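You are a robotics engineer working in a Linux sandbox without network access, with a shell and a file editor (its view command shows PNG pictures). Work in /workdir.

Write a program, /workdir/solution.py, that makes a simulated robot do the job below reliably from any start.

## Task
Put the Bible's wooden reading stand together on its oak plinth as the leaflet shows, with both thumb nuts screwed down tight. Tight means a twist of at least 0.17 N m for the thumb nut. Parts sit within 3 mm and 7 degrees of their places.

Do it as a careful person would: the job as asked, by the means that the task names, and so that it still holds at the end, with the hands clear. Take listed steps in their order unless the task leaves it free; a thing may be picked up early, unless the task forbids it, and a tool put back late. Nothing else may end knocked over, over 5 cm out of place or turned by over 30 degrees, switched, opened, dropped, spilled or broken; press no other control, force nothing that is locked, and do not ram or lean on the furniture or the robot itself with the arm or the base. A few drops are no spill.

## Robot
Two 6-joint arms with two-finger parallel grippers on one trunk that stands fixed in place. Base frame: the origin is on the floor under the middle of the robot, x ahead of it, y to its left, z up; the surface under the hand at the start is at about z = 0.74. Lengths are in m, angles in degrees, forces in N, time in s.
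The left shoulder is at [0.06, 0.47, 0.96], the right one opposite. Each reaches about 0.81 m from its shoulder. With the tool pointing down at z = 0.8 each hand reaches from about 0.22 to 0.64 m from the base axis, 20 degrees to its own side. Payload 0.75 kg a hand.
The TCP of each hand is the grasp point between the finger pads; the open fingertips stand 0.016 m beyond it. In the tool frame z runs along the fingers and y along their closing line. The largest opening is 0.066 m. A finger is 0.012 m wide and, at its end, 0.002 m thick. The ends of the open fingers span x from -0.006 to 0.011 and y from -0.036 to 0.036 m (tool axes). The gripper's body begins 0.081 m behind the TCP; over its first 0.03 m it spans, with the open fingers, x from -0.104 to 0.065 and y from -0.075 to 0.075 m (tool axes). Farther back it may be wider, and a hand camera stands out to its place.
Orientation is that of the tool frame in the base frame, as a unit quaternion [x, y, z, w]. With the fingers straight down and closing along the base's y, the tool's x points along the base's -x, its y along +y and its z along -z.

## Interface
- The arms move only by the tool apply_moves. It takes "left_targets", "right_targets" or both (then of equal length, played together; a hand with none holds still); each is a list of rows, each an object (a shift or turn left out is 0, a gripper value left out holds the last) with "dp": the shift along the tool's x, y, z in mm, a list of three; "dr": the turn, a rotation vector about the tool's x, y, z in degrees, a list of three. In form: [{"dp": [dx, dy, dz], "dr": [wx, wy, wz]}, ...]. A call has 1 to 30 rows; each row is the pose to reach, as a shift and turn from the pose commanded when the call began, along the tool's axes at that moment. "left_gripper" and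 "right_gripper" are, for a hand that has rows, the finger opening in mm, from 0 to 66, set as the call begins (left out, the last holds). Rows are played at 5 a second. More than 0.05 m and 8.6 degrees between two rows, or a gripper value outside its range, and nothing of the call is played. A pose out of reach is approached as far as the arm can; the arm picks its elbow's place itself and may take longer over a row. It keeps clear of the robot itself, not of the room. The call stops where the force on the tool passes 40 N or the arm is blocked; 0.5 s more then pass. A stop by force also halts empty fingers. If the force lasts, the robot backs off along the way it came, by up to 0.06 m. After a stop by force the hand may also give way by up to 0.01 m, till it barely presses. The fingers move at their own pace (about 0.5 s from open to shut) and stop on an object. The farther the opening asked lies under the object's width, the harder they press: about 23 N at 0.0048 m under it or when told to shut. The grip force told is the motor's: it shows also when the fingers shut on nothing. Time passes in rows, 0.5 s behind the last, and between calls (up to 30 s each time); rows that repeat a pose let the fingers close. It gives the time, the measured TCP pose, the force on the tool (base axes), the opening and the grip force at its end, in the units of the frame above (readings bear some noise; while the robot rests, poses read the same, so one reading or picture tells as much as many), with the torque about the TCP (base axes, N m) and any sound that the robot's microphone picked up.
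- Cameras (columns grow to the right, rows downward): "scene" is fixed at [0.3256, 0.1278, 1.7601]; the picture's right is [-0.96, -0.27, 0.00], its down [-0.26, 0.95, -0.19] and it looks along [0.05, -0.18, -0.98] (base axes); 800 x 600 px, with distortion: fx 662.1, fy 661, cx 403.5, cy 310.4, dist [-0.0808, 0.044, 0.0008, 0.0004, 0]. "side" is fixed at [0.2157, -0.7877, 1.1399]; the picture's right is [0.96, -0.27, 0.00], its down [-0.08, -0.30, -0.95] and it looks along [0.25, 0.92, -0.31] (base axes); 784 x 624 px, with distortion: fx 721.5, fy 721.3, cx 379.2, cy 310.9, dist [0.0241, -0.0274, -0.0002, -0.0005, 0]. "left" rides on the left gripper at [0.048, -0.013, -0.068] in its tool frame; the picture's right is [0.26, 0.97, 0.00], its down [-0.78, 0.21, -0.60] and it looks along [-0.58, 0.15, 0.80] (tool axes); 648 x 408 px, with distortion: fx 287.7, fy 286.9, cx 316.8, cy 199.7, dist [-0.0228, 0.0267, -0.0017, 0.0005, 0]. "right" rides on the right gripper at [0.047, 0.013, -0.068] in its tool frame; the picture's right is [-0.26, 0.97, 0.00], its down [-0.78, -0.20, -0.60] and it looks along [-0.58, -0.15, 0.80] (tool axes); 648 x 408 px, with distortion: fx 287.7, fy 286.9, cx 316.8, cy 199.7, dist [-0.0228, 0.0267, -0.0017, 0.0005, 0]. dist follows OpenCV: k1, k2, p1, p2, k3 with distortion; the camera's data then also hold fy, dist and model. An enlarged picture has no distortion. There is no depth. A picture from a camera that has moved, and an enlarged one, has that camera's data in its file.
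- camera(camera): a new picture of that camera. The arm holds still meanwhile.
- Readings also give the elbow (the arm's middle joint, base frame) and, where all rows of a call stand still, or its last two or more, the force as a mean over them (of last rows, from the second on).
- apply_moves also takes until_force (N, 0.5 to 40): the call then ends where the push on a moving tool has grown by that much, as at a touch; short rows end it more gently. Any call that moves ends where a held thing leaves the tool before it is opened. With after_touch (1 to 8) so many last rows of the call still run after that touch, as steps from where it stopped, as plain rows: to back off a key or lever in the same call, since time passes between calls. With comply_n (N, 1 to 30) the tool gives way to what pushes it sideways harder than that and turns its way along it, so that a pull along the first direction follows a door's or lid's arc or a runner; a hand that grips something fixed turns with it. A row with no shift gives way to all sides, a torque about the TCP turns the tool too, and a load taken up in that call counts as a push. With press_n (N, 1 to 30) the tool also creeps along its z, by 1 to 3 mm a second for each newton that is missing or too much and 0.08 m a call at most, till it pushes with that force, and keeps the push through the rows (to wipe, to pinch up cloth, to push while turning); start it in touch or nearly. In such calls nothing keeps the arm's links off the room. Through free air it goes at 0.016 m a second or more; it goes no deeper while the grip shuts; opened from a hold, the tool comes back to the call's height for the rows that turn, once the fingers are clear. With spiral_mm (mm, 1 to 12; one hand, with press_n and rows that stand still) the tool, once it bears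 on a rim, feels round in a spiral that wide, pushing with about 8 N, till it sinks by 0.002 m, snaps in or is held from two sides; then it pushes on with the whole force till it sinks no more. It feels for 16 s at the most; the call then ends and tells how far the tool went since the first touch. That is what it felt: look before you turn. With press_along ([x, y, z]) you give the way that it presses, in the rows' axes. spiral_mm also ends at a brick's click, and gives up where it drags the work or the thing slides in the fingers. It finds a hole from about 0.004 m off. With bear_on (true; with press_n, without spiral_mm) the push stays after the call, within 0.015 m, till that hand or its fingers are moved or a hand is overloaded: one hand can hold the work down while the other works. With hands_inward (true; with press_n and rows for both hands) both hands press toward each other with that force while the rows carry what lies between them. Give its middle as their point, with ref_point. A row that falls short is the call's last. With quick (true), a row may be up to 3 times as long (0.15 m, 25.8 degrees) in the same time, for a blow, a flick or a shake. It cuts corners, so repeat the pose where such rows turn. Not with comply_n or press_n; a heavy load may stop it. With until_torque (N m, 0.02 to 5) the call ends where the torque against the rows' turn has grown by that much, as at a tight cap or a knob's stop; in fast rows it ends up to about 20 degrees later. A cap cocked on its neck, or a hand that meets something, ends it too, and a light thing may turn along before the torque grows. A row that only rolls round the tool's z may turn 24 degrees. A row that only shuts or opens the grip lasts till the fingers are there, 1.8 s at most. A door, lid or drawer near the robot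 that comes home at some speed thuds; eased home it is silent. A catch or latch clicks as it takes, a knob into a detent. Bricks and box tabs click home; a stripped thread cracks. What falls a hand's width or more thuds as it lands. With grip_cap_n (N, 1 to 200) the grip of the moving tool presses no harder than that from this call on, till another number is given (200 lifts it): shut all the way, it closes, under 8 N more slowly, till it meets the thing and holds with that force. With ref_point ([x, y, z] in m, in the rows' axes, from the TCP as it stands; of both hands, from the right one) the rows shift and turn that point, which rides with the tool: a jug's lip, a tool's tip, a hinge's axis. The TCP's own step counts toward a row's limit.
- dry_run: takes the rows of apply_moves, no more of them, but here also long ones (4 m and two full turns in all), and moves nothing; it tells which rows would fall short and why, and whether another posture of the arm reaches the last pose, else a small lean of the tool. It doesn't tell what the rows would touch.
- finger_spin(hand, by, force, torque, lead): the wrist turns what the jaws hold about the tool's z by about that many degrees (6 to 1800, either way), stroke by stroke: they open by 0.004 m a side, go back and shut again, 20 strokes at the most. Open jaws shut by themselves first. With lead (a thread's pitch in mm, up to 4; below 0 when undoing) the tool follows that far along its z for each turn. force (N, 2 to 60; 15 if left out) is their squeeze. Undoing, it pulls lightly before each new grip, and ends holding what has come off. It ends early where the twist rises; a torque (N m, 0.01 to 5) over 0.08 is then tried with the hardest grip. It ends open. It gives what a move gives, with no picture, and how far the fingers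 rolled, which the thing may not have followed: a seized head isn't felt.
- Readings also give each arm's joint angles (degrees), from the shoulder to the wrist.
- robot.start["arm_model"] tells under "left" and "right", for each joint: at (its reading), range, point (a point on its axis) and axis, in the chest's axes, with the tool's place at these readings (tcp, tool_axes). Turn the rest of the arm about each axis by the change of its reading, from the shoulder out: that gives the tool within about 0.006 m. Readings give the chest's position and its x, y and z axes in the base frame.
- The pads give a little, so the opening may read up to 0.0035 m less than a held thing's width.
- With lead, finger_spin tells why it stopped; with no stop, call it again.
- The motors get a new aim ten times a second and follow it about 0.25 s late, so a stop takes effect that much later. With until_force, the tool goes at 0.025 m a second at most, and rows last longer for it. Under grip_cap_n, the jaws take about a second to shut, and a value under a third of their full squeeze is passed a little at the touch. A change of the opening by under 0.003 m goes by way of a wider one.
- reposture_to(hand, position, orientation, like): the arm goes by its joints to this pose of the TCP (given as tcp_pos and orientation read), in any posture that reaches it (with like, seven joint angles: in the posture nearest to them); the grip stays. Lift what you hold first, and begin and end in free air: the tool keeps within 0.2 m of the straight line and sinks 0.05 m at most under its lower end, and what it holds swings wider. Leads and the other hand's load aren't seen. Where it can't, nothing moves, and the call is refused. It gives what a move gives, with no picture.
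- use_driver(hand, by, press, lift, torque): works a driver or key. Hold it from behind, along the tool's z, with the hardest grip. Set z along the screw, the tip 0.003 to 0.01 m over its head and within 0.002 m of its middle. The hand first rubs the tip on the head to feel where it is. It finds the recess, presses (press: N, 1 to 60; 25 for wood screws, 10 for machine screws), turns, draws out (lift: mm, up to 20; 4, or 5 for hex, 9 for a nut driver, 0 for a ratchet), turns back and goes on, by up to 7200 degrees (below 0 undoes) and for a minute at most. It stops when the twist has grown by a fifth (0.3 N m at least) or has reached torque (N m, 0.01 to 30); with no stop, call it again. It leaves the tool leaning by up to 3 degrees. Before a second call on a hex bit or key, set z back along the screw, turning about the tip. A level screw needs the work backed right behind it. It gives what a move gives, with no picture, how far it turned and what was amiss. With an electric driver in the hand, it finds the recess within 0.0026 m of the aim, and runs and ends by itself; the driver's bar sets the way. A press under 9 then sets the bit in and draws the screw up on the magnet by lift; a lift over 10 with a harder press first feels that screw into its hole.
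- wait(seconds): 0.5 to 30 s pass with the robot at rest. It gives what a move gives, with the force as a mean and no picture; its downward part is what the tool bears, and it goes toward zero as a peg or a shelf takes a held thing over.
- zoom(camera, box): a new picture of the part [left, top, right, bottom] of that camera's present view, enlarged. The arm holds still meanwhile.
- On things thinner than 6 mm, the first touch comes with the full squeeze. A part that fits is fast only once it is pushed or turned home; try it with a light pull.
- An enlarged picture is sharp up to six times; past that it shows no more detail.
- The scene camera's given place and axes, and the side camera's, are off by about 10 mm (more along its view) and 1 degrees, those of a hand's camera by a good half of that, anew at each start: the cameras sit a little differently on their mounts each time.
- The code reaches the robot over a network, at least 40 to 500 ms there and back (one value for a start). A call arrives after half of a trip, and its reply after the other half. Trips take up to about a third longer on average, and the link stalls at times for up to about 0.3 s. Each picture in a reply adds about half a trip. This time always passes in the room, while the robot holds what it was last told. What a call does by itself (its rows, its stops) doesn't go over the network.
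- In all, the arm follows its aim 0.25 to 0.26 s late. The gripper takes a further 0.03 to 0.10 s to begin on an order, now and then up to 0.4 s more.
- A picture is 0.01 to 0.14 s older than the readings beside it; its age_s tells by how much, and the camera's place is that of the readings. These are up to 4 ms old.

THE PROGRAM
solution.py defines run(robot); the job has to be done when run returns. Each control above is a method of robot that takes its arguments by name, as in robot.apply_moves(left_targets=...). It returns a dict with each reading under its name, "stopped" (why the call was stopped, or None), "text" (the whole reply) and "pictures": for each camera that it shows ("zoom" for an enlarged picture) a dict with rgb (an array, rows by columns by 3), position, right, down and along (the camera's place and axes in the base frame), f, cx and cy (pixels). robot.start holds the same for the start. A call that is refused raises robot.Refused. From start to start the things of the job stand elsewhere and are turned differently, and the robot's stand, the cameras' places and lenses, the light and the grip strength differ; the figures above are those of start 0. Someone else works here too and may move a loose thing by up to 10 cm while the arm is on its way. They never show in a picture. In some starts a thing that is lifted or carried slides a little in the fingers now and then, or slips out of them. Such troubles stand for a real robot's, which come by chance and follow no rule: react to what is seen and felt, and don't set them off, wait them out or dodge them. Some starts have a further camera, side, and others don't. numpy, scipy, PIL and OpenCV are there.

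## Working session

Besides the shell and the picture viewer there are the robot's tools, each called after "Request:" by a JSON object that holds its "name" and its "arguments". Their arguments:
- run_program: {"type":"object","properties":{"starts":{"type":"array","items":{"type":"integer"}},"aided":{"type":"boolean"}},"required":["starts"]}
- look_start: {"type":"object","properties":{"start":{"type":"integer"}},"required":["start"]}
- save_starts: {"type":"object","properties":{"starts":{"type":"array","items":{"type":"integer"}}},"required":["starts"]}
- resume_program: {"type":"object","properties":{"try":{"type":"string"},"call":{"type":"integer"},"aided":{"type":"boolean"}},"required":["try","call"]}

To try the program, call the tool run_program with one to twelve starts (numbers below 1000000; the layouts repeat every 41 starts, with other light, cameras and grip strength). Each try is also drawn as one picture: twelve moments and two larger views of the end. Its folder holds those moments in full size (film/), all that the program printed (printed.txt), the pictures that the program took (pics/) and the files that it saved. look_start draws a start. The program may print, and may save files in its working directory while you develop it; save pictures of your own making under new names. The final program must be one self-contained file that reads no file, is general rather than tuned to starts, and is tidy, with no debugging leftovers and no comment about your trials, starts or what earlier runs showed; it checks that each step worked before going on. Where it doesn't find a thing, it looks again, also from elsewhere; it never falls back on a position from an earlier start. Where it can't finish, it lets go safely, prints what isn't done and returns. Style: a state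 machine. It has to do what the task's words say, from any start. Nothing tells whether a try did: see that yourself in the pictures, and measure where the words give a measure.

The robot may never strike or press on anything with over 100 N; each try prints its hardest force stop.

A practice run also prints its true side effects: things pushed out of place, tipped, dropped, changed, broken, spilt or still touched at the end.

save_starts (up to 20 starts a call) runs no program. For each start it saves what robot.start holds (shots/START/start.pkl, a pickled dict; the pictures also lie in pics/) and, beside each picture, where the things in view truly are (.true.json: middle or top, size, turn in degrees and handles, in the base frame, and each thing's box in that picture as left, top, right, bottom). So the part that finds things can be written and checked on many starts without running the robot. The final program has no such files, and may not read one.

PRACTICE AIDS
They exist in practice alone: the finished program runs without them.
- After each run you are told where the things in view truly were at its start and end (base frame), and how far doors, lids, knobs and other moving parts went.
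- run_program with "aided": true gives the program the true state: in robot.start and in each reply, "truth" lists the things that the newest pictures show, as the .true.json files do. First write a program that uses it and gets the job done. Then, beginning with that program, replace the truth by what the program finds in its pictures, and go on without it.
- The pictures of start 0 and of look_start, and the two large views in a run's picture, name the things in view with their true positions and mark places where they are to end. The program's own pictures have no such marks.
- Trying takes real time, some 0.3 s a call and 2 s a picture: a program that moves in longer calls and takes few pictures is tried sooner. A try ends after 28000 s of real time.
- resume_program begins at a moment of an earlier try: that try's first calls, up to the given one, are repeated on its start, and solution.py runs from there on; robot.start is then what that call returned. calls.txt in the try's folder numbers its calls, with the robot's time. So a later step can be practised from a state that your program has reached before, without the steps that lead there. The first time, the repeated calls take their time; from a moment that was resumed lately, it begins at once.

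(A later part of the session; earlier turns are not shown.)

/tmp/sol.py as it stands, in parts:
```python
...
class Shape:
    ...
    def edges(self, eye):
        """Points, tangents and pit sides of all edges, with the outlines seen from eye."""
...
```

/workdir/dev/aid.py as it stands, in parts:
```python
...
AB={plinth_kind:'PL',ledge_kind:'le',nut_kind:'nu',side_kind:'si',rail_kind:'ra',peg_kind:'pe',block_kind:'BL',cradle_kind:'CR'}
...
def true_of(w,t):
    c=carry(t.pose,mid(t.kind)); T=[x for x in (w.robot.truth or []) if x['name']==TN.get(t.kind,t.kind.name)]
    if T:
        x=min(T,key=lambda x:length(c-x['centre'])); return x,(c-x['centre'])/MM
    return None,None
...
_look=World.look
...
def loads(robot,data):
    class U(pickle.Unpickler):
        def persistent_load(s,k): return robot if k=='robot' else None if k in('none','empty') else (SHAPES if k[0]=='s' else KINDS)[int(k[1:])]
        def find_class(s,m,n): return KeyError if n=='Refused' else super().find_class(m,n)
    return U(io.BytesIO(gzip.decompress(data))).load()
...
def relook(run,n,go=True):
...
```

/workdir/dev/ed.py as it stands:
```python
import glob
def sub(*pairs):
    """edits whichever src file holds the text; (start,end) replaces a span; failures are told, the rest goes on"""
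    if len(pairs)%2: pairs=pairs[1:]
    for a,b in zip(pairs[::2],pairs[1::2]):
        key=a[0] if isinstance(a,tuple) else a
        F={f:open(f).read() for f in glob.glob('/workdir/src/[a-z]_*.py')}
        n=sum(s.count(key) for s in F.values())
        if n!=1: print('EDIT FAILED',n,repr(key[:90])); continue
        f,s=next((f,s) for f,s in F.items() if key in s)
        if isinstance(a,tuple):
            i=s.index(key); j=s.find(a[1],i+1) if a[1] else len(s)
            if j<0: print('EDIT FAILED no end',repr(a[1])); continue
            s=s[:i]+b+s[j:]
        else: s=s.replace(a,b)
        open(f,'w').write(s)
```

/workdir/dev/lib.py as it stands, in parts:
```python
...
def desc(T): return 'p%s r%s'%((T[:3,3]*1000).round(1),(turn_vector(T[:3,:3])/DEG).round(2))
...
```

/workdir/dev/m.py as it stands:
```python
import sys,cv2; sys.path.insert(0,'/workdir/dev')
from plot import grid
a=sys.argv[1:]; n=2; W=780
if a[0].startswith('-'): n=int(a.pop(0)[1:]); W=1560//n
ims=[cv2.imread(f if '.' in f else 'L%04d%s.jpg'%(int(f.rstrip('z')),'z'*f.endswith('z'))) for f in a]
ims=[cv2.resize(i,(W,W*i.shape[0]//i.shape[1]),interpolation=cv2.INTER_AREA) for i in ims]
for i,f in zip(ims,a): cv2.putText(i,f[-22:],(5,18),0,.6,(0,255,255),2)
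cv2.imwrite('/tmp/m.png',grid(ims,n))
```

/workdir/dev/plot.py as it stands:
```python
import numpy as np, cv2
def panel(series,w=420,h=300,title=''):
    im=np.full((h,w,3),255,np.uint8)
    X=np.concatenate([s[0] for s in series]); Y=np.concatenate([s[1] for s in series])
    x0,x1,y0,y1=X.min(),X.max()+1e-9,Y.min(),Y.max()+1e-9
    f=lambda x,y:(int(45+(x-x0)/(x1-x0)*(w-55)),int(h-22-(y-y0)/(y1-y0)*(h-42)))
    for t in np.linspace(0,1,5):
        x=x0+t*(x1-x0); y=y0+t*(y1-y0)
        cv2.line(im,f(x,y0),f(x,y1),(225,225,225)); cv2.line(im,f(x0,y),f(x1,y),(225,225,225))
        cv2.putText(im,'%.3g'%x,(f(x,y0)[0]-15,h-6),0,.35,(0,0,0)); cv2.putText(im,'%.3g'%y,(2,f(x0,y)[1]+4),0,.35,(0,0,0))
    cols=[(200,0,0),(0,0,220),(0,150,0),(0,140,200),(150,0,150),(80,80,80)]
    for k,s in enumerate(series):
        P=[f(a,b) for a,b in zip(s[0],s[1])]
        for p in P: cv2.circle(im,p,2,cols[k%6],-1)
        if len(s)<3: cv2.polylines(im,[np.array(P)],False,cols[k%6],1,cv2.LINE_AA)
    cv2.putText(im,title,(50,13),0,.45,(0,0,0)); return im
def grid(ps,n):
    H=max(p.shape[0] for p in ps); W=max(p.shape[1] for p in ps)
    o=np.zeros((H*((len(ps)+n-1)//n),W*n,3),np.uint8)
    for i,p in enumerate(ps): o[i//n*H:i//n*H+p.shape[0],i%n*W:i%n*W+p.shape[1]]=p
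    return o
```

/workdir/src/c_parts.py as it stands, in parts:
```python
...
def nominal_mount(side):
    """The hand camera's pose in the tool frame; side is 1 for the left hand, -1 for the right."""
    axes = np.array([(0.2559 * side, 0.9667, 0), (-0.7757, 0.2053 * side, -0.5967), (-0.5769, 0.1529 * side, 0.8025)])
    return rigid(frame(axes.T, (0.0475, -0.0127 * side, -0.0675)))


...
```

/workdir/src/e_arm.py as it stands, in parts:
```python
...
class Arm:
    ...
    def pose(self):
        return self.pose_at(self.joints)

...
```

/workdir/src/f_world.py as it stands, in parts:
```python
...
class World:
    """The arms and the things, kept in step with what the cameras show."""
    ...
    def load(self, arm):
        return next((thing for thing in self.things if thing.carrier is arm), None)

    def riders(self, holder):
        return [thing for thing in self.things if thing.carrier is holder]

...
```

View /tmp/m.png

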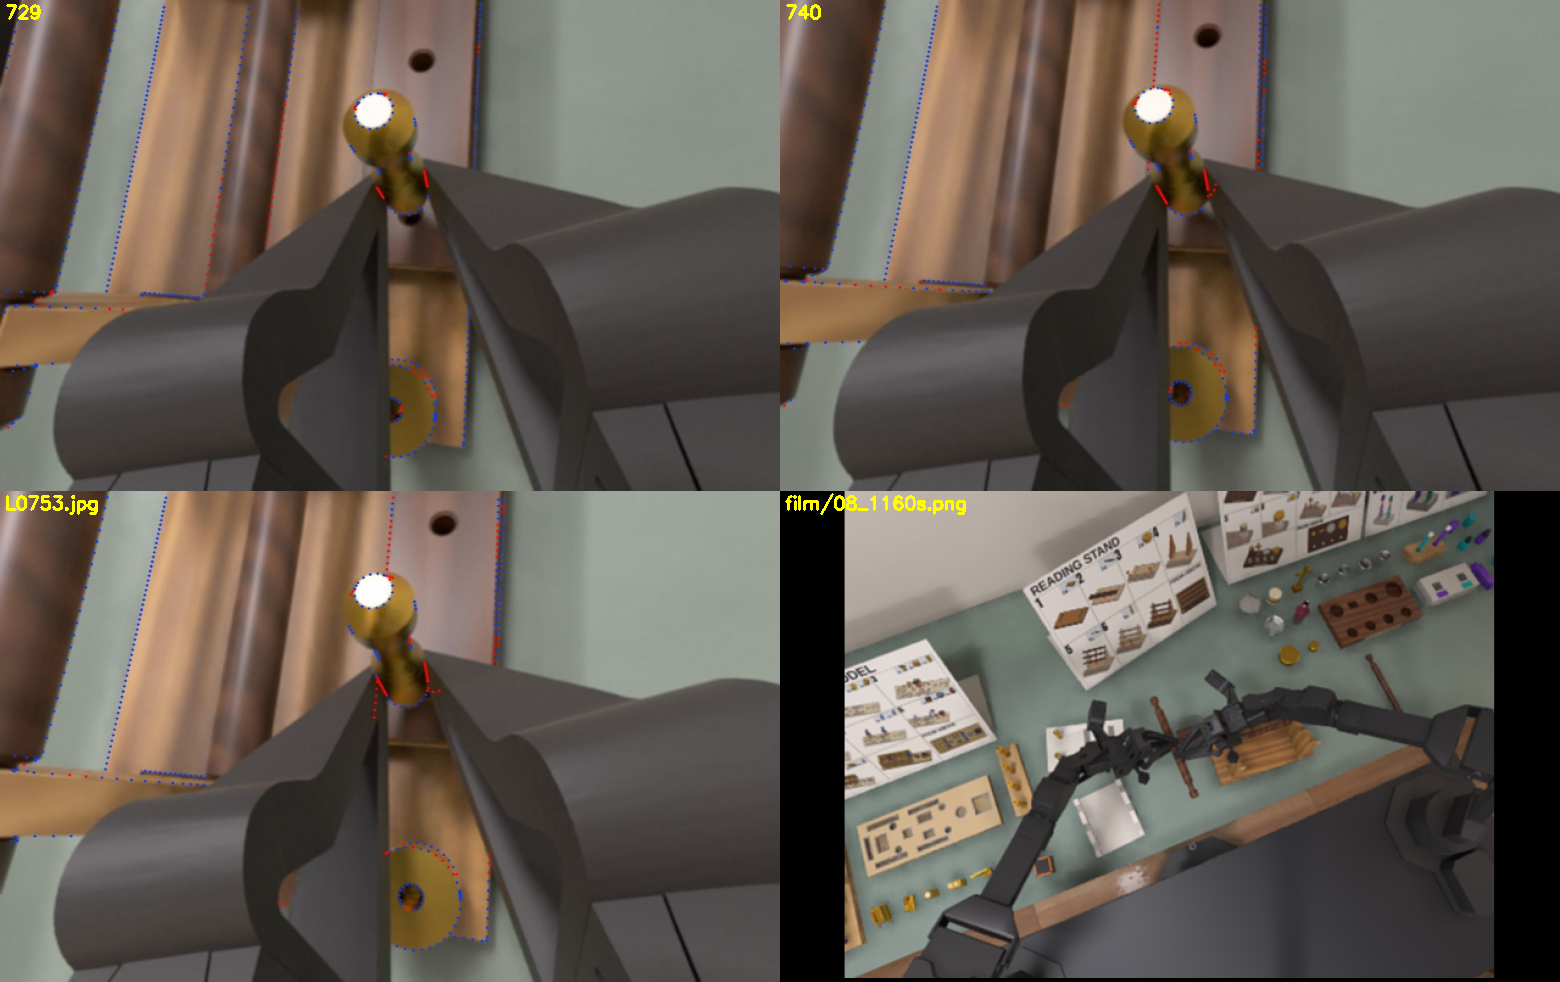

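```bash
cd /workdir/dev; grep -h "^  L" ../runs/036_start5/log.txt | awk '{n=substr($1,2)+0; if(n>=690&&n<=1058) print}' | sed -E 's/ (ra|si|BL|CR)[0-9]+:[0-9./]+(\([-0-9 ]+\))?//g' | cut -c1-200 | head -60; cat > /tmp/t.py <<'E'
from aid import *
for n in (727,740,785,920):
  try: w,arm,t=relook('036_start5',n,False)
  except Exception as e: continue
  pl=w.all(plinth_kind)[0]
  print(n,[(t.kind.name,desc(t.local)) for t in w.riders(pl) if t.kind in(ledge_kind,nut_kind)])
  for x in w.robot.truth:
    if x['name'] in('oak plinth','ledge bar','thumb nut','page peg'): print('   ',x['name'],x['centre'],{k:v for k,v in x.items() if 'turn' in k or 'yaw' in k})
E
./py /tmp/t.py
```

```text
  L693 r ok 3.5s PL170:0.82/1.0(6 1 0) le203:0.72/0.7(3 -58 -1) nu59:0.92/0.9(7 1 1)
  L697 l ok 0.9s pe14:0.86/0.8(5 4 -0) pe15:0.90/0.8(5 4 -0)
  L699 l ok 0.8s pe10:0.83/0.8(5 4 -0)
  L707 l ok 0.9s pe6:0.92/0.8(5 4 -1) HOLD p[ 7.9 -0.1 58. ] r[   0.03 -144.89   -0.06]
  L711 l ok 1.2s PL122:0.80/1.0(7 2 0) pe6:0.95/0.9(7 3 -1) le81:0.50/0.6(4 -56 -1) nu63:0.96/0.8(8 2 1) HOLD p[ 7.9 -0.2 58.5] r[  -0.02 -143.68    0.07]
  L713 r ok 1.2s PL55:0.81/1.0(7 1 0) pe55:0.97/1.0(6 2 -2) le18:0.79/0.5(4 -58 -1)
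  L715 r ok 1.2s PL77:0.84/1.0(7 1 0) pe36:0.92/0.9(7 1 -1) le6:0.65/0.0(4 -57 -1)
  L725 r ok 1.3s PL43:0.90/1.0(7 0 0) pe24:0.66/0.9(7 2 -0) HOLD p[12.6  0.1 26.4] r[  -0.06 -131.99    0.03]
  L727 r ok 1.4s PL123:0.86/0.7(6 2 0) pe24:0.69/0.8(6 2 -2) le86:0.32/0.6(3 -56 -1) nu21:0.62/0.7(7 1 1) HOLD p[12.5  0.1 26.2] r[  -0.03 -131.97   -0.04]
  L729 r ok 1.4s PL105:0.85/0.7(6 2 0) pe24:0.72/0.8(7 2 -1) le74:0.35/0.6(4 -56 -1) nu24:0.67/0.7(8 1 1) HOLD p[12.3  0.  25.9] r[  -0.01 -132.03   -0.04]
  L740 r ok 1.3s PL86:0.86/0.6(6 2 0) pe27:0.66/0.7(7 1 -1) le54:0.53/0.5(3 -55 -1) nu29:0.70/0.8(7 1 1) HOLD p[12.3 -0.  25.1] r[   0.16 -130.91   -0.32]
  L753 r ok 1.5s PL84:0.84/0.7(7 1 0) pe30:0.70/0.7(7 1 -1) le46:0.49/0.5(2 -55 -1) nu34:0.72/0.8(7 1 1) HOLD p[12.3 -0.  24.4] r[   0.3  -129.46   -0.63]
  L761 r ok 1.5s PL105:0.87/0.7(7 1 0) pe30:0.65/0.8(7 1 -1) le68:0.34/0.5(2 -55 -1) nu23:0.62/0.7(7 1 1) HOLD p[12.1 -0.  24.4] r[   0.26 -129.15   -0.52]
  L770 r ok 1.4s PL109:0.86/0.7(7 1 0) pe30:0.54/0.7(6 1 -1) le79:0.35/0.6(2 -55 -1) nu21:0.60/0.7(7 1 1) HOLD p[12.1 -0.  24.4] r[   0.2  -129.06   -0.4 ]
  L779 r ok 1.4s PL106:0.86/0.7(7 1 0) pe30:0.63/0.8(7 1 -1) le70:0.34/0.5(2 -55 -1) nu25:0.62/0.8(7 1 0) HOLD p[12.2 -0.1 24.5] r[   0.23 -129.09   -0.42]
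  L787 r ok 1.6s PL108:0.87/0.7(7 1 0) pe30:0.58/0.8(6 1 -0) le75:0.33/0.6(2 -55 -1) nu22:0.60/0.7(7 1 0) HOLD p[12.1 -0.1 24.4] r[   0.17 -128.94   -0.27]
  L795 r ok 1.6s PL109:0.84/0.7(7 1 0) pe30:0.63/0.8(7 1 -0) le69:0.42/0.6(2 -55 -1) nu30:0.66/0.8(7 1 0) HOLD p[12.3 -0.  24.6] r[   0.24 -129.07   -0.48]
  L807 S ok 1.9s PL207:0.80/1.0(7 0 0) pe13:0.85/0.8(7 1 -1) le180:0.59/0.6(3 -55 -1) nu25:0.85/0.8(7 -0 0) nu58:0.92/0.8(6 0 1)
  L808 S ok 1.8s pe24:0.87/0.8(5 2 -0)
  L809 S ok 1.4s pe24:0.90/0.8(5 2 -0)
  L811 r ok 1.7s PL130:0.85/0.7(7 0 0) pe30:0.63/0.8(7 0 -1) le85:0.35/0.6(3 -55 -1) nu25:0.66/0.7(7 0 0) HOLD p[12.5  0.1 24.6] r[   0.29 -129.79   -0.69]
  L813 r ok 1.2s PL105:0.85/0.7(7 1 0) pe30:0.64/0.8(7 1 -0) le71:0.35/0.5(3 -55 -1) nu25:0.63/0.8(7 1 0) HOLD p[12.2 -0.1 24.5] r[   0.19 -129.08   -0.38]
  L824 r ok 1.0s PL89:0.84/0.7(7 1 0) pe31:0.59/0.7(7 1 -1) le50:0.48/0.5(3 -55 -2) nu32:0.73/0.8(8 1 0) HOLD p[12.4  0.  24.5] r[  -0.38 -129.79    0.79]
  L838 r ok 2.4s PL93:0.90/0.7(7 1 0) pe78:0.85/0.8(7 1 -1) le42:0.53/0.5(2 -55 -2) nu30:0.68/0.7(8 1 1) HOLD p[11.6  0.1 16.4] r[   0.45 -104.16   -0.42]
  L844 S ok 2.0s PL210:0.79/1.0(6 0 0) pe6:0.56/0.9(7 0 -1) le179:0.62/0.5(2 -56 -2) nu39:0.89/0.8(8 0 0) nu59:0.91/0.9(6 0 1)
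  L845 S ok 2.0s pe24:0.87/0.8(5 2 -0)
  L846 S ok 1.7s pe24:0.89/0.8(5 2 -0)
  L848 r ok 1.4s PL7:0.00/0.0(6 0 0) pe78:0.88/1.0(6 1 -0) le31:0.37/0.9(2 -56 -2) nu34:0.84/0.8(6 0 1) HOLD p[11.7  0.1 16.5] r[   0.32 -104.41   -0.28]
  L850 l ok 1.5s PL65:0.88/1.0(7 -1 0) pe7:0.95/1.0(7 -1 -3) nu11:0.93/0.8(7 -2 1)
  L852 l ok 1.4s PL76:0.84/1.0(6 -0 0) pe6:0.99/0.9(8 -1 -3)
  L863 l ok 1.6s PL86:0.87/1.0(6 -0 0) pe7:0.78/1.0(8 1 -3) le144:0.63/0.3(2 -57 -1) nu75:0.90/1.0(7 -1 0) nu59:0.90/0.8(7 -1 1) HOLD p[ 6.4 -0.9 55.5] r[   0.19 -145.73   -0.35]
  L865 l ok 1.5s PL48:0.70/0.9(7 -2 0) pe7:0.89/0.9(6 -2 -0) le37:0.52/0.7(3 -59 -1) nu53:0.81/0.7(8 -2 1) HOLD p[ 6.2 -1.  54.9] r[   0.35 -144.8    -0.82]
  L872 l ok 1.2s PL75:0.68/1.0(8 -4 0) pe17:0.46/0.8(6 -10 14) le61:0.49/0.7(4 -60 -1) nu76:0.87/0.8(8 -3 1)
  L876 r NO 1.7s PL86:0.80/1.0(8 -2 0) pe6:0.35/0.7(6 -10 14) le32:0.74/0.4(4 -58 -1) nu71:0.75/0.6(9 -2 1)
  L880 S ok 1.8s PL214:0.78/1.0(6 0 0) le216:0.60/0.5(2 -56 -1) nu63:0.90/0.9(8 -0 0) nu59:0.91/0.8(6 0 1)
  L881 S ok 1.9s pe24:0.90/0.8(5 2 -0)
  L882 S ok 1.6s pe24:0.89/0.8(5 2 -0)
  L887 l ok 0.9s pe20:0.84/0.8(3 3 -0)
  L889 l ok 0.9s pe11:0.81/0.8(3 3 -0)
  L895 l ok 1.0s pe7:0.92/0.9(3 3 -1) HOLD p[ 8.9  0.  58.6] r[   0.   -144.89   -0.02]
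  L899 l ok 1.4s PL122:0.80/1.0(6 1 0) pe7:0.94/1.0(6 1 -1) le79:0.53/0.6(2 -55 -1) nu63:0.95/0.8(6 0 1) HOLD p[ 8.8 -0.1 59.3] r[   0.02 -144.7    -0.04]
  L901 r ok 1.5s PL53:0.84/1.0(6 -1 0) pe53:0.97/0.9(5 2 -2) le20:0.74/0.4(2 -56 -1) pe33:0.63/1.0(6 -1 -1)
  L903 r ok 1.3s PL78:0.85/1.0(6 -1 0) pe38:0.94/0.9(6 1 -1) le8:0.72/0.0(2 -57 -1)
  L913 r ok 1.4s PL43:0.90/1.0(6 -2 0) pe23:0.67/0.9(5 2 1) HOLD p[11.   0.1 24.7] r[   0.11 -132.76   -0.32]
  L915 r ok 1.4s PL121:0.86/0.7(5 -0 0) pe23:0.62/0.8(5 0 -1) le84:0.43/0.5(1 -56 -1) nu21:0.64/0.7(7 -0 0) HOLD p[10.7  0.1 24.2] r[   0.12 -132.87   -0.34]
  L917 r ok 1.4s PL88:0.83/0.6(5 0 0) pe23:0.74/0.7(7 -1 2) le69:0.46/0.5(1 -56 -1) nu21:0.68/0.8(7 -0 0) HOLD p[10.1 -0.1 21.8] r[   0.16 -133.28   -0.35]
  L930 r ok 1.5s PL79:0.83/0.7(6 0 0) pe23:0.72/0.6(7 1 -0) le47:0.50/0.5(2 -55 -1) nu31:0.77/0.8(7 0 1) HOLD p[10.6  0.  23.5] r[  -0.04 -132.18    0.06]
  L941 r ok 1.8s PL82:0.84/0.7(7 1 0) pe46:0.66/0.8(8 0 1) le42:0.55/0.5(1 -55 -1) nu33:0.75/0.8(8 1 1) HOLD p[10.1 -0.1 20.3] r[  -0.24 -123.95    0.45]
  L951 r ok 1.4s PL119:0.85/0.8(6 1 0) pe49:0.66/0.8(7 1 0) le68:0.43/0.6(1 -55 -1) nu20:0.53/0.7(8 1 1) HOLD p[10.  -0.1 20.5] r[  -0.14 -122.57    0.29]
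  L962 r ok 1.3s PL125:0.85/0.8(6 1 0) pe49:0.65/0.8(8 1 -0) le73:0.45/0.5(1 -55 -1) nu20:0.60/0.7(8 1 1) HOLD p[10.  -0.1 20.5] r[  -0.23 -122.62    0.43]
  L970 r ok 1.3s PL120:0.85/0.8(6 1 0) pe49:0.66/0.9(7 1 -1) le72:0.43/0.6(1 -55 -1) nu20:0.48/0.7(8 1 1) HOLD p[10.2 -0.  20.7] r[  -0.22 -122.41    0.41]
  L979 r ok 1.3s PL124:0.86/0.8(6 1 0) pe49:0.67/0.8(8 0 -0) le76:0.40/0.6(1 -55 -1) nu20:0.49/0.6(8 1 1) HOLD p[10.1 -0.1 20.6] r[  -0.28 -122.55    0.52]
  L987 r ok 1.3s PL123:0.87/0.8(6 1 0) pe49:0.69/0.9(7 1 -0) le75:0.45/0.6(0 -55 -1) nu21:0.52/0.7(8 1 0) HOLD p[10.1 -0.  20.5] r[  -0.26 -122.74    0.48]
  L999 S ok 1.9s PL227:0.79/1.0(6 1 0) pe9:0.79/0.8(8 1 -1) le184:0.56/0.6(1 -56 -1) nu23:0.84/0.8(7 0 0) nu59:0.90/0.8(6 1 1) pe48:0.94/1.0(5 1 -1)
  L1000 S ok 1.9s
  L1001 S ok 1.6s pe120:0.90/1.0(6 1 -1)
  L1002 S ok 2.6s PL162:0.81/1.0(6 1 0) le49:0.22/0.6(1 -56 -1) nu16:0.76/0.6(7 1 1) pe120:0.89/1.0(6 1 -1)
  L1004 r ok 2.0s PL9:0.78/0.9(7 -0 0) pe49:0.69/0.9(7 1 1) le71:0.36/0.7(2 -57 -1) nu63:0.93/0.8(8 0 1) pe123:0.64/1.0(6 -0 -1) HOLD p[10.2  0.1 20.4] r[  -0.21 -122.99    0.36]
  L1006 l ok 1.3s PL82:0.85/0.9(7 2 0) pe8:0.91/1.0(7 -0 -2) le17:0.47/0.5(2 -54 -1) pe116:0.74/1.0(5 1 -1)
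  L1008 l ok 1.4s PL73:0.88/1.0(6 0 0) pe8:0.92/1.0(6 0 -4) le32:0.49/0.5(1 -56 -2) nu21:0.94/0.8(7 1 1) pe121:0.70/1.0(5 1 -1)
727 [('ledge bar', 'p[  2.6 -59.1  18.4] r[0.63 0.05 0.07]'), ('thumb nut', 'p[-102.7  -58.6   33.2] r[-0.48  1.19 -0.01]'), ('thumb nut', 'p[102.2 -58.6  33.5] r[-1.88  1.09 -0.01]')]
    oak plinth [0.392, -0.215, 0.762] {'yaw': 86.0}
    page peg [0.525, 0.24, 0.775] {'yaw': -105.0}
    page peg [0.451, -0.259, 0.82] {'yaw': 131.0}
    ledge bar [0.454, -0.158, 0.766] {'yaw': -94.0}
    thumb nut [0.456, -0.117, 0.78] {'yaw': 161.0}
    thumb nut [0.443, -0.32, 0.78] {'yaw': -76.0}
740 [('ledge bar', 'p[  2.6 -59.1  18.4] r[0.63 0.05 0.07]'), ('thumb nut', 'p[-103.1  -58.4   33. ] r[-0.31  1.18 -0.  ]'), ('thumb nut', 'p[102.2 -58.6  33.5] r[-1.88  1.09 -0.01]')]
    oak plinth [0.392, -0.215, 0.762] {'yaw': 86.0}
    page peg [0.525, 0.24, 0.775] {'yaw': -105.0}
    page peg [0.445, -0.264, 0.806] {'yaw': 131.0}
    ledge bar [0.454, -0.158, 0.766] {'yaw': -94.0}
    thumb nut [0.457, -0.116, 0.78] {'yaw': 161.0}
    thumb nut [0.444, -0.32, 0.78] {'yaw': -76.0}
```

```bash
cd /workdir/dev; grep -h "^  L.* le[0-9]\|^==\|SINK" ../runs/036_start5/log.txt | sed -E 's/ (ra|si|BL|CR|pe|nu)[0-9]+:[0-9./]+(\([-0-9 ]+\))?//g' | cut -c1-200 | head -60
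```

```text
== #0 0s/0s wake 
== #2 8s/4s survey 
  L21 l ok 1.6s PL167:0.96/1.0(6 1 0) le51:0.94/0.9(6 0 0)
  L22 l ok 2.0s PL167:0.95/1.0(6 1 0) le51:0.93/0.9(6 0 0)
  L32 r ok 1.7s PL422:0.84/1.0(6 1 0) le192:0.79/0.8(6 -0 0)
  L33 r ok 1.9s PL422:0.84/1.0(6 1 0) le192:0.79/0.9(6 -0 0)
  L35 r ok 1.3s PL79:0.91/1.0(6 2 0) le148:0.90/0.8(6 0 0)
  L36 r ok 0.9s PL78:0.93/1.0(6 2 0) le144:0.91/0.8(5 1 0)
== #36 59s/59s make_way 
== #36 59s/60s route le
== #36 59s/60s approach le r[-3 0 13 t0 c0.0]
  L39 r ok 1.8s PL109:0.82/1.0(6 1 0) le180:0.75/0.9(5 0 0)
== #39 68s/65s pick le
  L41 r ok 1.7s PL91:0.75/1.0(6 1 0) le173:0.76/0.9(5 0 0)
  L49 r ok 1.5s PL85:0.73/1.0(7 2 0) le134:0.81/1.0(5 1 2) HOLD p[-0.6  0.1 21.9] r[  -0.21 -179.81    0.33]
== #49 83s/74s route le
== #49 83s/74s lay_down le
  L52 r ok 1.2s le146:0.65/0.5(6 -0 3) HOLD p[-1.1  0.2 22.3] r[   0.13 -179.74    0.21]
  L60 r ok 1.4s le177:0.54/0.7(4 -1 0)
== #60 102s/88s make_way le
== #60 102s/89s route ra
== #60 102s/92s approach ra r[0 0 2 t0 c0.5]
== #63 111s/96s pick ra
== #71 123s/103s route ra
== #71 123s/103s lay_down ra
  L74 r ok 0.9s le13:0.99/0.4(5 0 0) HOLD p[3.  0.  9.8] r[ -0.17 179.58  -0.01]
  L82 r ok 0.8s le34:1.00/0.7(5 1 0)
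== #82 143s/116s make_way ra
== #82 143s/116s route nu
== #82 143s/116s approach nu r[-3 0 12 t0 c0.0]
  L84 r ok 1.3s PL266:0.86/1.0(4 2 0) le20:0.68/0.2(56 -23 0)
== #84 148s/120s pick nu
== #92 159s/127s route nu
== #92 159s/127s lay_down nu
== #102 173s/139s make_way nu
== #102 173s/139s route nu
== #102 173s/139s approach nu r[-3 0 12 t0 c0.0]
== #104 176s/142s pick nu
== #113 188s/149s route nu
== #113 188s/149s lay_down nu
  L117 r ok 1.0s le105:0.59/0.8(55 -28 0) HOLD p[ 0.3 -0.  19. ] r[  -0.02 -178.01    0.23]
  L125 r ok 0.9s le118:0.63/0.8(58 -29 0)
== #125 208s/164s make_way nu
== #125 208s/164s route nu
== #125 208s/164s approach nu r[-3 0 12 t0 c0.2]
== #127 214s/167s pick nu
== #135 225s/175s route nu
== #135 225s/175s lay_down nu
  L138 r ok 1.6s le97:0.44/0.6(58 -29 0) HOLD p[-1.1  0.2 22.1] r[   0.07 -178.36    0.25]
  L147 r ok 1.3s le112:0.44/0.6(58 -29 0)
== #147 246s/192s make_way nu
== #147 246s/192s slide 
  L167 r ok 2.9s PL480:0.86/1.0(6 1 0) le81:0.60/0.7(58 -29 0)
  L172 r ok 3.1s PL487:0.89/1.0(6 1 0) le179:0.65/0.8(59 -30 0)
== #172 279s/224s make_way 
== #172 279s/224s choose 
== #172 279s/224s route le
== #172 279s/224s approach le r[-3 0 13 t0 c0.0]
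  L174 r ok 1.2s PL106:0.81/0.9(6 2 0) le181:0.55/0.7(58 -30 0)
== #174 287s/228s pick le
```

```bash
cd /workdir/dev; cat > /tmp/e.py <<'E'
from ed import sub
sub('''        self.points, self.weight, self.contrast = points, weight[keep], contrast[keep]
''','''        self.points, self.outward, self.weight, self.contrast = points, outward, weight[keep], contrast[keep]
''',
'''        jacobian, weight, offsets, strengths = (
            np.concatenate([getattr(edges, name) for edges in found])
            for name in ("jacobian", "weight", "offsets", "strengths"))
''','''        jacobian, weight, offsets, strengths, outward, by_arm = (
            np.concatenate([getattr(edges, name) for edges in found])
            for name in ("jacobian", "weight", "offsets", "strengths", "outward", "by_arm"))
''',
'''    sure = ~np.concatenate([edges.by_arm for edges in found])
''','',
'''        mine = sure & (owners == index)
''','''        mine = ~by_arm & (owners == index)
''',
'''        body.support = float(agreement[mine] @ weight[mine]) / (body.seen + 1e-9)
''','''        body.support = float(agreement[mine] @ weight[mine]) / (body.seen + 1e-9)
        shares = weight[mine, None] * (outward[mine] @ body.pose[:3, :3]) ** 2
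        body.axes = shares.sum(0), agreement[mine] @ shares
''')
E
./py /tmp/e.py; cat > t17.py <<'E'
from aid import *
import aid,glob
out=[]
_m=World.match
def match(w,arm,views,*a):
    r=_m(w,arm,views,*a); w.last=r[1]; return r
World.match=match
for run in sys.argv[2:]:
  for f in sorted(glob.glob('/workdir/runs/%s*/K*.pk'%run)):
    n=int(f[-7:-3]); r=f.split('/')[-2]
    try: w,arm,target=relook(r,n,False)
    except Exception as e: continue
    before,shots,tr=pickle.load(open(f,'rb'))
    for a in w.arms: a.__dict__.setdefault('told_mount',nominal_mount(a.side))
    class R:
        Refused=KeyError; truth=tr
        def camera(s,**k): return {'pictures':{c:dict(p,rgb=cv2.imdecode(p['rgb'],1)) for c,p in shots.pop(0).items()}}
        zoom=camera
    rb=R(); rb.n=n; w,arm,target,a,k=loads(rb,before)
    for x in w.arms: x.__dict__.setdefault('told_mount',nominal_mount(x.side))
    try: aid._look(w,arm,target,*a,**k)
    except Exception as e: continue
    for t,b in w.last.items():
        if t.seen>6:
            x,d=true_of(w,t)
            out.append(dict(run=r,n=n,kind=AB[t.kind],target=t is target,held=t.held,mine=t.carrier is arm,seen=t.seen,support=t.support,colour=t.colour,axes=getattr(b,'axes',None),d=d,views=len(w.sights),arm=bool(arm),R=t.pose[:3,:3]))
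pickle.dump(out,open(sys.argv[1],'wb'))
E
(OMP_NUM_THREADS=1 OPENBLAS_NUM_THREADS=1 timeout 560 ./py t17.py /tmp/a1.pk 036_start5 036_start21 >/dev/null 2>/tmp/err1 &  OMP_NUM_THREADS=1 OPENBLAS_NUM_THREADS=1 timeout 560 ./py t17.py /tmp/a2.pk 036_start14 036_start32 >/dev/null 2>/tmp/err2; wait); ls -la /tmp/a?.pk; tail -3 /tmp/err?
```

```text
-rw-r--r-- 1 agent agent 500243 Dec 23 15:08 /tmp/a1.pk
-rw-r--r-- 1 agent agent 499434 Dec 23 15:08 /tmp/a2.pktail: option used in invalid context -- 3
```

```bash
cd /workdir/dev; cat /tmp/err1 /tmp/err2 | tail -3; cat > /tmp/t.py <<'E'
import pickle,numpy as np
np.set_printoptions(precision=2,suppress=True,linewidth=200)
D=pickle.load(open('/tmp/a1.pk','rb'))+pickle.load(open('/tmp/a2.pk','rb'))
print(len(D))
def weakest(r,k=3):
    s,a=r['axes']; return ((a+k*r['support'])/(s+k))
for kind in ('PL','le','ra','si','nu','pe','BL','CR'):
    X=[r for r in D if r['kind']==kind and r['axes'] is not None and r['d'] is not None and r['support']>.45 and r['colour']>.3]
    bad=[r for r in X if np.abs(r['d']).max()>22]; good=[r for r in X if np.abs(r['d']).max()<=22]
    for name,G in(('good',good),('bad',bad)):
        if G:
            W=np.array([weakest(r).min() for r in G]); print(kind,name,len(G),np.percentile(W,[0,1,5,10,25,50,75,95,100]))
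    for r in sorted(good,key=lambda r:weakest(r).min())[:6]: print('     g',r['run'],r['n'],'T' if r['target'] else '', 'H' if r['held'] else '',r['views'],'%.0f %.2f'%(r['seen'],r['support']),r['axes'][0],weakest(r),r['d'])
print()
for r in D:
    if r['kind']=='le' and r['run']=='036_start5' and 80<r['n']<330 and r['axes'] is not None: print(r['n'],'T' if r['target'] else '', 'H' if r['held'] else '',r['views'],'%.0f %.2f %.2f'%(r['seen'],r['support'],r['colour']),r['axes'][0],weakest(r),r['d'])
E
./py /tmp/t.py
```

```text
2929
PL good 318 [0.41 0.51 0.58 0.63 0.71 0.78 0.86 0.94 1.  ]
PL bad 97 [0.48 0.59 0.65 0.66 0.66 0.69 0.75 0.9  0.92]
     g 036_start5 398   1 54 0.48 [16.75 10.63 26.99] [0.41 0.65 0.45] [6.08 2.86 0.  ]
     g 036_start5 456   1 73 0.56 [22.62  8.66 41.83] [0.56 0.49 0.58] [6.42 1.57 0.  ]
     g 036_start21 387   1 87 0.63 [13.43 51.25 22.24] [0.75 0.51 0.79] [  8.35 -10.58   0.  ]
     g 036_start5 406   1 73 0.57 [23.43 10.74 39.22] [0.51 0.73 0.56] [6.11 2.69 0.  ]
     g 036_start32 185   1 76 0.63 [16.65 34.71 24.78] [0.51 0.73 0.57] [ 5.4  -1.51  0.  ]
     g 036_start5 300 T  1 253 0.69 [113.17  90.12  49.8 ] [0.74 0.52 0.87] [6.08 2.36 0.  ]
le good 154 [0.28 0.39 0.48 0.53 0.6  0.69 0.78 0.91 1.  ]
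le bad 147 [0.08 0.09 0.11 0.12 0.2  0.63 0.71 0.79 0.9 ]
     g 036_start32 268   1 51 0.53 [27.89 18.75  3.99] [0.74 0.28 0.4 ] [ 7.43  0.32 -0.38]
     g 036_start21 499   2 143 0.55 [ 23.29 103.25  16.92] [0.37 0.57 0.67] [  8.14 -10.57   0.34]
     g 036_start21 516   2 149 0.56 [ 24.23 107.47  16.99] [0.41 0.58 0.69] [  8.24 -10.48   0.23]
     g 036_start21 496   2 150 0.56 [ 24.64 108.53  16.87] [0.42 0.57 0.68] [  8.15 -10.55   0.4 ]
     g 036_start32 251   1 108 0.51 [20.35 63.89 23.61] [0.42 0.5  0.62] [ 6.62 -0.08 -0.63]
     g 036_start21 451   2 109 0.75 [24.12 77.74  6.86] [0.45 0.83 0.89] [  8.06 -10.49   0.07]
ra good 474 [0.18 0.4  0.47 0.51 0.6  0.7  0.82 0.91 1.  ]
ra bad 96 [0.57 0.61 0.68 0.69 0.74 0.87 0.88 0.89 0.98]
     g 036_start14 231   1 252 0.58 [ 52.82 190.9    8.08] [0.18 0.7  0.55] [-19.52  13.5    0.  ]
     g 036_start32 615   1 11 0.49 [2.69 4.   4.32] [0.56 0.56 0.38] [ 7.14 -2.06 -1.17]
     g 036_start32 682   1 57 0.55 [12.99 34.1   9.47] [0.39 0.6  0.59] [ 8.18 -0.71 -0.91]
     g 036_start5 876   1 53 0.47 [ 9.65  7.99 35.17] [0.6  0.55 0.4 ] [ 7.63 -1.78  0.61]
     g 036_start5 1024   1 88 0.62 [19.53 58.72  9.83] [0.4  0.71 0.59] [6.8  0.17 0.05]
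     g 036_start5 899   1 80 0.54 [13.69 56.21  9.75] [0.41 0.59 0.48] [6.08 1.33 0.21]
si good 372 [0.44 0.47 0.58 0.6  0.66 0.72 0.8  0.89 1.  ]
si bad 2 [0.41 0.41 0.42 0.43 0.47 0.53 0.6  0.65 0.66]
     g 036_start14 124   2 84 0.58 [13.36 50.12 20.51] [0.82 0.58 0.44] [-18.31  14.55   0.04]
     g 036_start32 564   1 175 0.54 [ 13.11 125.22  37.02] [0.54 0.56 0.45] [ 5.43  0.48 -0.71]
     g 036_start5 472   1 13 0.51 [1.99 9.41 1.13] [0.48 0.55 0.45] [ 6.6  -0.06 -0.32]
     g 036_start32 615   1 35 0.52 [ 5.85 14.42 15.14] [0.53 0.58 0.46] [ 7.51 -2.03  0.07]
     g 036_start5 434  H 2 133 0.52 [64.22 56.88 12.14] [0.56 0.48 0.51] [ 7.62  0.19 -0.35]
     g 036_start5 431  H 2 147 0.52 [69.63 63.43 13.66] [0.54 0.5  0.53] [6.76 0.09 0.01]
nu good 345 [0.47 0.5  0.6  0.69 0.78 0.84 0.89 0.94 0.97]
nu bad 32 [0.61 0.61 0.62 0.64 0.71 0.81 0.85 0.97 0.99]
     g 036_start5 979   1 21 0.49 [ 7.41 13.24  0.13] [0.47 0.5  0.48] [7.94 0.73 0.61]
     g 036_start5 970   1 21 0.48 [ 7.89 12.84  0.14] [0.49 0.47 0.47] [7.78 0.9  0.63]
     g 036_start5 951   1 21 0.53 [ 7.2  13.35  0.16] [0.5  0.56 0.53] [7.83 1.01 0.85]
     g 036_start5 289   1 25 0.54 [ 5.95 16.37  2.27] [0.58 0.5  0.6 ] [6.87 1.8  0.7 ]
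     g 036_start5 174   1 11 0.56 [8.82 1.07 0.79] [0.5  0.64 0.64] [6.77 0.37 0.5 ]
     g 036_start5 770   1 21 0.60 [ 7.34 13.86  0.26] [0.52 0.64 0.59] [6.94 0.65 0.52]
pe good 256 [0.42 0.47 0.56 0.61 0.71 0.82 0.88 0.96 1.  ]
pe bad 4 [0.56 0.56 0.57 0.58 0.62 0.65 0.66 0.67 0.67]
     g 036_start5 872 T  1 18 0.46 [ 7.56 10.02  0.41] [0.52 0.42 0.45] [  5.66 -10.18  14.37]
     g 036_start5 575   1 53 0.66 [ 5.55 37.6  10.27] [0.58 0.75 0.45] [7.21 5.95 0.08]
     g 036_start32 670 T H 1 6 0.48 [3.16 3.18 0.06] [0.47 0.49 0.48] [ 8.98  0.92 -0.55]
     g 036_start32 684 T H 1 6 0.52 [3.14 3.17 0.09] [0.48 0.56 0.52] [10.35 -0.91  2.55]
     g 036_start5 770  H 1 31 0.54 [ 9.64 16.79  4.21] [0.58 0.54 0.48] [ 6.49  1.08 -0.86]
     g 036_start5 625   1 64 0.71 [ 6.28 46.64 11.47] [0.63 0.78 0.49] [7.83 4.88 0.  ]
BL good 98 [0.45 0.47 0.59 0.7  0.8  0.88 0.99 1.   1.  ]
BL bad 3 [0.89 0.89 0.9  0.9  0.91 0.93 0.95 0.97 0.98]
     g 036_start5 872   1 75 0.59 [13.17 16.68 44.72] [0.45 0.61 0.63] [5.7  5.04 0.  ]
     g 036_start5 865   1 45 0.60 [ 5.31  8.11 31.55] [0.47 0.65 0.62] [9.25 4.47 0.  ]
     g 036_start5 848   1 153 0.71 [45.27 62.08 45.3 ] [0.47 0.86 0.73] [6.51 3.78 0.  ]
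     g 036_start32 551   1 34 0.63 [22.69  2.72  8.79] [0.54 0.73 0.8 ] [ 6.7  -6.47  0.  ]
     g 036_start32 335   1 85 0.82 [17.95  7.5  59.26] [0.97 0.58 0.81] [ 7.79 -4.98  0.  ]
     g 036_start5 1018   1 27 0.60 [24.19  0.    3.01] [0.6 0.6 0.6] [4.69 2.9  0.  ]
CR good 119 [0.38 0.46 0.54 0.58 0.71 0.8  0.87 0.95 0.99]
CR bad 8 [0.75 0.76 0.77 0.79 0.8  0.8  0.82 0.85 0.85]
     g 036_start5 49   1 127 0.53 [12.59 43.25 70.79] [0.38 0.67 0.48] [4.55 0.49 0.5 ]
     g 036_start5 65   1 83 0.54 [11.71 12.32 59.24] [0.45 0.69 0.52] [4.35 2.74 0.5 ]
     g 036_start5 39   1 230 0.62 [ 20.58  95.29 114.28] [0.47 0.64 0.62] [4.84 0.1  0.5 ]
     g 036_start32 611   1 80 0.56 [ 7.51 34.72 37.55] [0.47 0.48 0.65] [ 4.59 -1.72  0.5 ]
     g 036_start32 605   1 109 0.62 [ 7.11 38.35 63.33] [0.49 0.53 0.7 ] [2.44 1.12 0.5 ]
     g 036_start32 603   1 137 0.65 [11.97 59.59 65.33] [0.59 0.54 0.76] [3.41 2.18 0.5 ]

82   1 34 1.00 0.73 [ 0.   19.36 15.04] [1. 1. 1.] [5.07 0.51 0.  ]
84   1 21 0.68 0.17 [0. 0. 0.] [0.68 0.68 0.68] [ 56.07 -23.49   0.  ]
117   1 106 0.59 0.82 [ 5.53 71.08 29.33] [0.21 0.58 0.7 ] [ 55.48 -27.96   0.  ]
125   1 118 0.63 0.84 [ 7.49 87.4  23.31] [0.37 0.64 0.73] [ 57.83 -29.3    0.  ]
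138   1 98 0.44 0.61 [0. 0. 0.] [0.44 0.44 0.44] [ 57.83 -29.3    0.  ]
147   1 112 0.44 0.57 [0. 0. 0.] [0.44 0.44 0.44] [ 57.83 -29.3    0.  ]
167   2 82 0.60 0.74 [10.28 48.47 22.93] [0.17 0.67 0.67] [ 57.63 -28.87   0.  ]
172   2 179 0.65 0.82 [ 17.25 109.03  53.13] [0.17 0.69 0.73] [ 58.8  -29.63   0.  ]
174 T  1 181 0.55 0.74 [ 16.87 148.21  16.39] [0.31 0.61 0.32] [ 57.99 -30.04   0.  ]
176 T  1 171 0.52 0.61 [ 11.85 137.24  22.19] [0.33 0.58 0.3 ] [ 59.44 -30.73   0.  ]
183 T H 1 147 0.55 0.45 [ 11.35 108.89  26.87] [0.29 0.63 0.35] [ 58.34 -30.52   0.79]
186  H 2 234 0.58 0.94 [ 35.06 168.22  30.29] [0.12 0.72 0.39] [  6.37 -58.55   0.71]
189  H 2 235 0.56 0.97 [ 33.88 170.09  30.54] [0.12 0.69 0.38] [  5.17 -58.43  -0.35]
214 T  2 271 0.47 0.94 [ 44.93 204.63  21.67] [0.19 0.55 0.34] [  4.02 -59.02  -0.55]
216   1 23 0.37 0.07 [0. 0. 0.] [0.37 0.37 0.37] [  2.76 -58.02  -0.55]
227   1 72 0.14 0.24 [0. 0. 0.] [0.14 0.14 0.14] [  3.81 -57.49  -0.55]
229   1 75 0.24 0.33 [0. 0. 0.] [0.24 0.24 0.24] [  3.68 -57.63  -0.55]
239   1 75 0.64 0.47 [16.05 44.2  14.71] [0.38 0.7  0.77] [  3.03 -57.38  -0.69]
251   1 77 0.75 0.46 [16.99 44.98 15.16] [0.74 0.73 0.8 ] [  2.72 -56.31  -1.06]
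261   1 82 0.75 0.49 [18.87 47.83 15.75] [0.82 0.71 0.78] [  2.75 -56.27  -1.36]
275   1 79 0.75 0.43 [19.8  43.17 15.97] [0.82 0.7  0.79] [  2.26 -56.29  -1.42]
286   1 59 0.08 0.10 [0. 0. 0.] [0.08 0.08 0.08] [  0.98 -56.65  -1.42]
289   1 21 0.68 0.00 [0. 0. 0.] [0.68 0.68 0.68] [  0.73 -56.    -1.42]
291   1 12 0.37 0.00 [0. 0. 0.] [0.37 0.37 0.37] [  1.08 -55.66  -1.42]
297   1 9 0.27 0.00 [2.19 5.48 1.33] [0.18 0.32 0.29] [  1.6  -54.7   -1.42]
300   1 199 0.32 0.69 [0. 0. 0.] [0.32 0.32 0.32] [  0.76 -55.05  -1.42]
302   1 189 0.34 0.68 [0. 0. 0.] [0.34 0.34 0.34] [  0.46 -55.2   -1.42]
315   1 31 0.46 0.61 [12.99 15.36  2.92] [0.09 0.71 0.64] [  1.85 -55.33  -1.34]
328   1 32 0.47 0.62 [13.02 15.79  3.21] [0.09 0.72 0.67] [  2.21 -54.76  -1.3 ]
```

```bash
cd /workdir/dev; grep -h "L231\|L230\|L232" ../runs/036_start14/log.txt | cut -c1-300; python3 - <<'E'
import pickle,numpy as np
np.set_printoptions(precision=2,suppress=True,linewidth=200)
D=pickle.load(open('/tmp/a1.pk','rb'))+pickle.load(open('/tmp/a2.pk','rb'))
for r in D:
    if r['axes'] is None or r['support']<.45 or r['colour']<.3: continue
    s,a=r['axes']; x=(a[0]+3*r['support'])/(s[0]+3)
    if x<.42 and not (r['run']=='036_start5' and r['kind']=='le'): print(r['run'],r['n'],r['kind'],r['target'],r['held'],r['views'],'%.0f %.2f  %.1f %.2f'%(r['seen'],r['support'],s[0],x),r['d'])
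E
cd ../runs/036_start14;  python3 ../../dev/m.py -1 231
```

```text
  L230 S ok 1.3s PL372:0.80/1.0(-23 15 0) le108:0.55/0.6(-23 12 1) ra246:0.90/0.7(-26 18 0) BL20:1.00/0.5 si13:0.92/1.0(-18 14 -0)
  L231 S ok 2.8s PL7:0.88/1.0(-22 14 0) CR435:0.70/0.9 ra254:0.90/0.9(-18 17 -0) nu61:0.93/1.0(-21 18 0) nu59:0.07/0.4(-29 10 0) ra251:0.58/0.7(-20 14 0) si47:0.05/0.1(111 -10 -6) BL242:0.78/0.7 si94:0.88/1.0(-18 13 -0) pe30:0.81/0.8(-15 15 0)
  L232 S ok 3.8s PL232:0.83/1.0(-23 15 0) CR357:0.74/0.9 ra253:0.90/0.9(-18 17 -0) le30:0.65/0.5(-24 12 -0) nu61:0.92/1.0(-21 18 0) nu53:0.06/0.4(-29 10 0) ra130:0.96/0.8(-20 20 0) ra161:0.92/0.7(-26 18 0) BL116:0.87/0.6 si67:0.88/1.0(-18 14 -0)
  L476 S ok 3.1s PL231:0.83/1.0(-23 15 0) CR362:0.75/0.9 ra253:0.90/0.9(-18 17 1) le31:0.72/0.4(-23 12 -2) nu61:0.95/1.0(-21 18 0) nu52:0.84/1.0(-19 19 0) ra127:0.97/0.8(-20 20 0) ra161:0.91/0.7(-26 18 0) BL119:0.87/0.6 si67:0.88/1.0(-18 14 -0) si41:0.89/1.0(-17 14 0)
  L634 S ok 2.0s PL20:0.90/1.0(-23 15 0) CR438:0.72/0.9 ra253:0.91/0.8(-18 17 1) ra251:0.95/0.8(-19 20 0) BL230:0.82/0.8 si97:0.88/1.0(-18 13 -0) pe38:0.87/0.7(-14 14 -0) si178:0.87/1.0(-17 14 0) pe25:0.78/0.7(-16 16 -0)
  L687 S ok 2.0s PL23:0.88/1.0(-23 15 0) CR436:0.70/0.9 ra253:0.90/0.9(-18 17 0) ra251:0.94/0.8(-19 20 0) BL232:0.82/0.8 si111:0.88/1.0(-18 14 0) pe32:0.82/0.7(-14 14 -0) si178:0.87/1.0(-17 14 0) pe25:0.79/0.7(-16 16 -0)
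036_start5 49 CR False False 1 127 0.53  12.6 0.38 [4.55 0.49 0.5 ]
036_start5 398 PL False False 1 54 0.48  16.8 0.41 [6.08 2.86 0.  ]
036_start5 899 ra False False 1 80 0.54  13.7 0.41 [6.08 1.33 0.21]
036_start5 1024 ra False False 1 88 0.62  19.5 0.40 [6.8  0.17 0.05]
036_start21 496 le False False 2 150 0.56  24.6 0.42 [  8.15 -10.55   0.4 ]
036_start21 499 le False False 2 143 0.55  23.3 0.37 [  8.14 -10.57   0.34]
036_start21 516 le False False 2 149 0.56  24.2 0.41 [  8.24 -10.48   0.23]
036_start14 231 ra False False 1 252 0.58  52.8 0.18 [-19.52  13.5    0.  ]
036_start32 251 le False False 1 108 0.51  20.4 0.42 [ 6.62 -0.08 -0.63]
036_start32 682 ra False False 1 57 0.55  13.0 0.39 [ 8.18 -0.71 -0.91]
```

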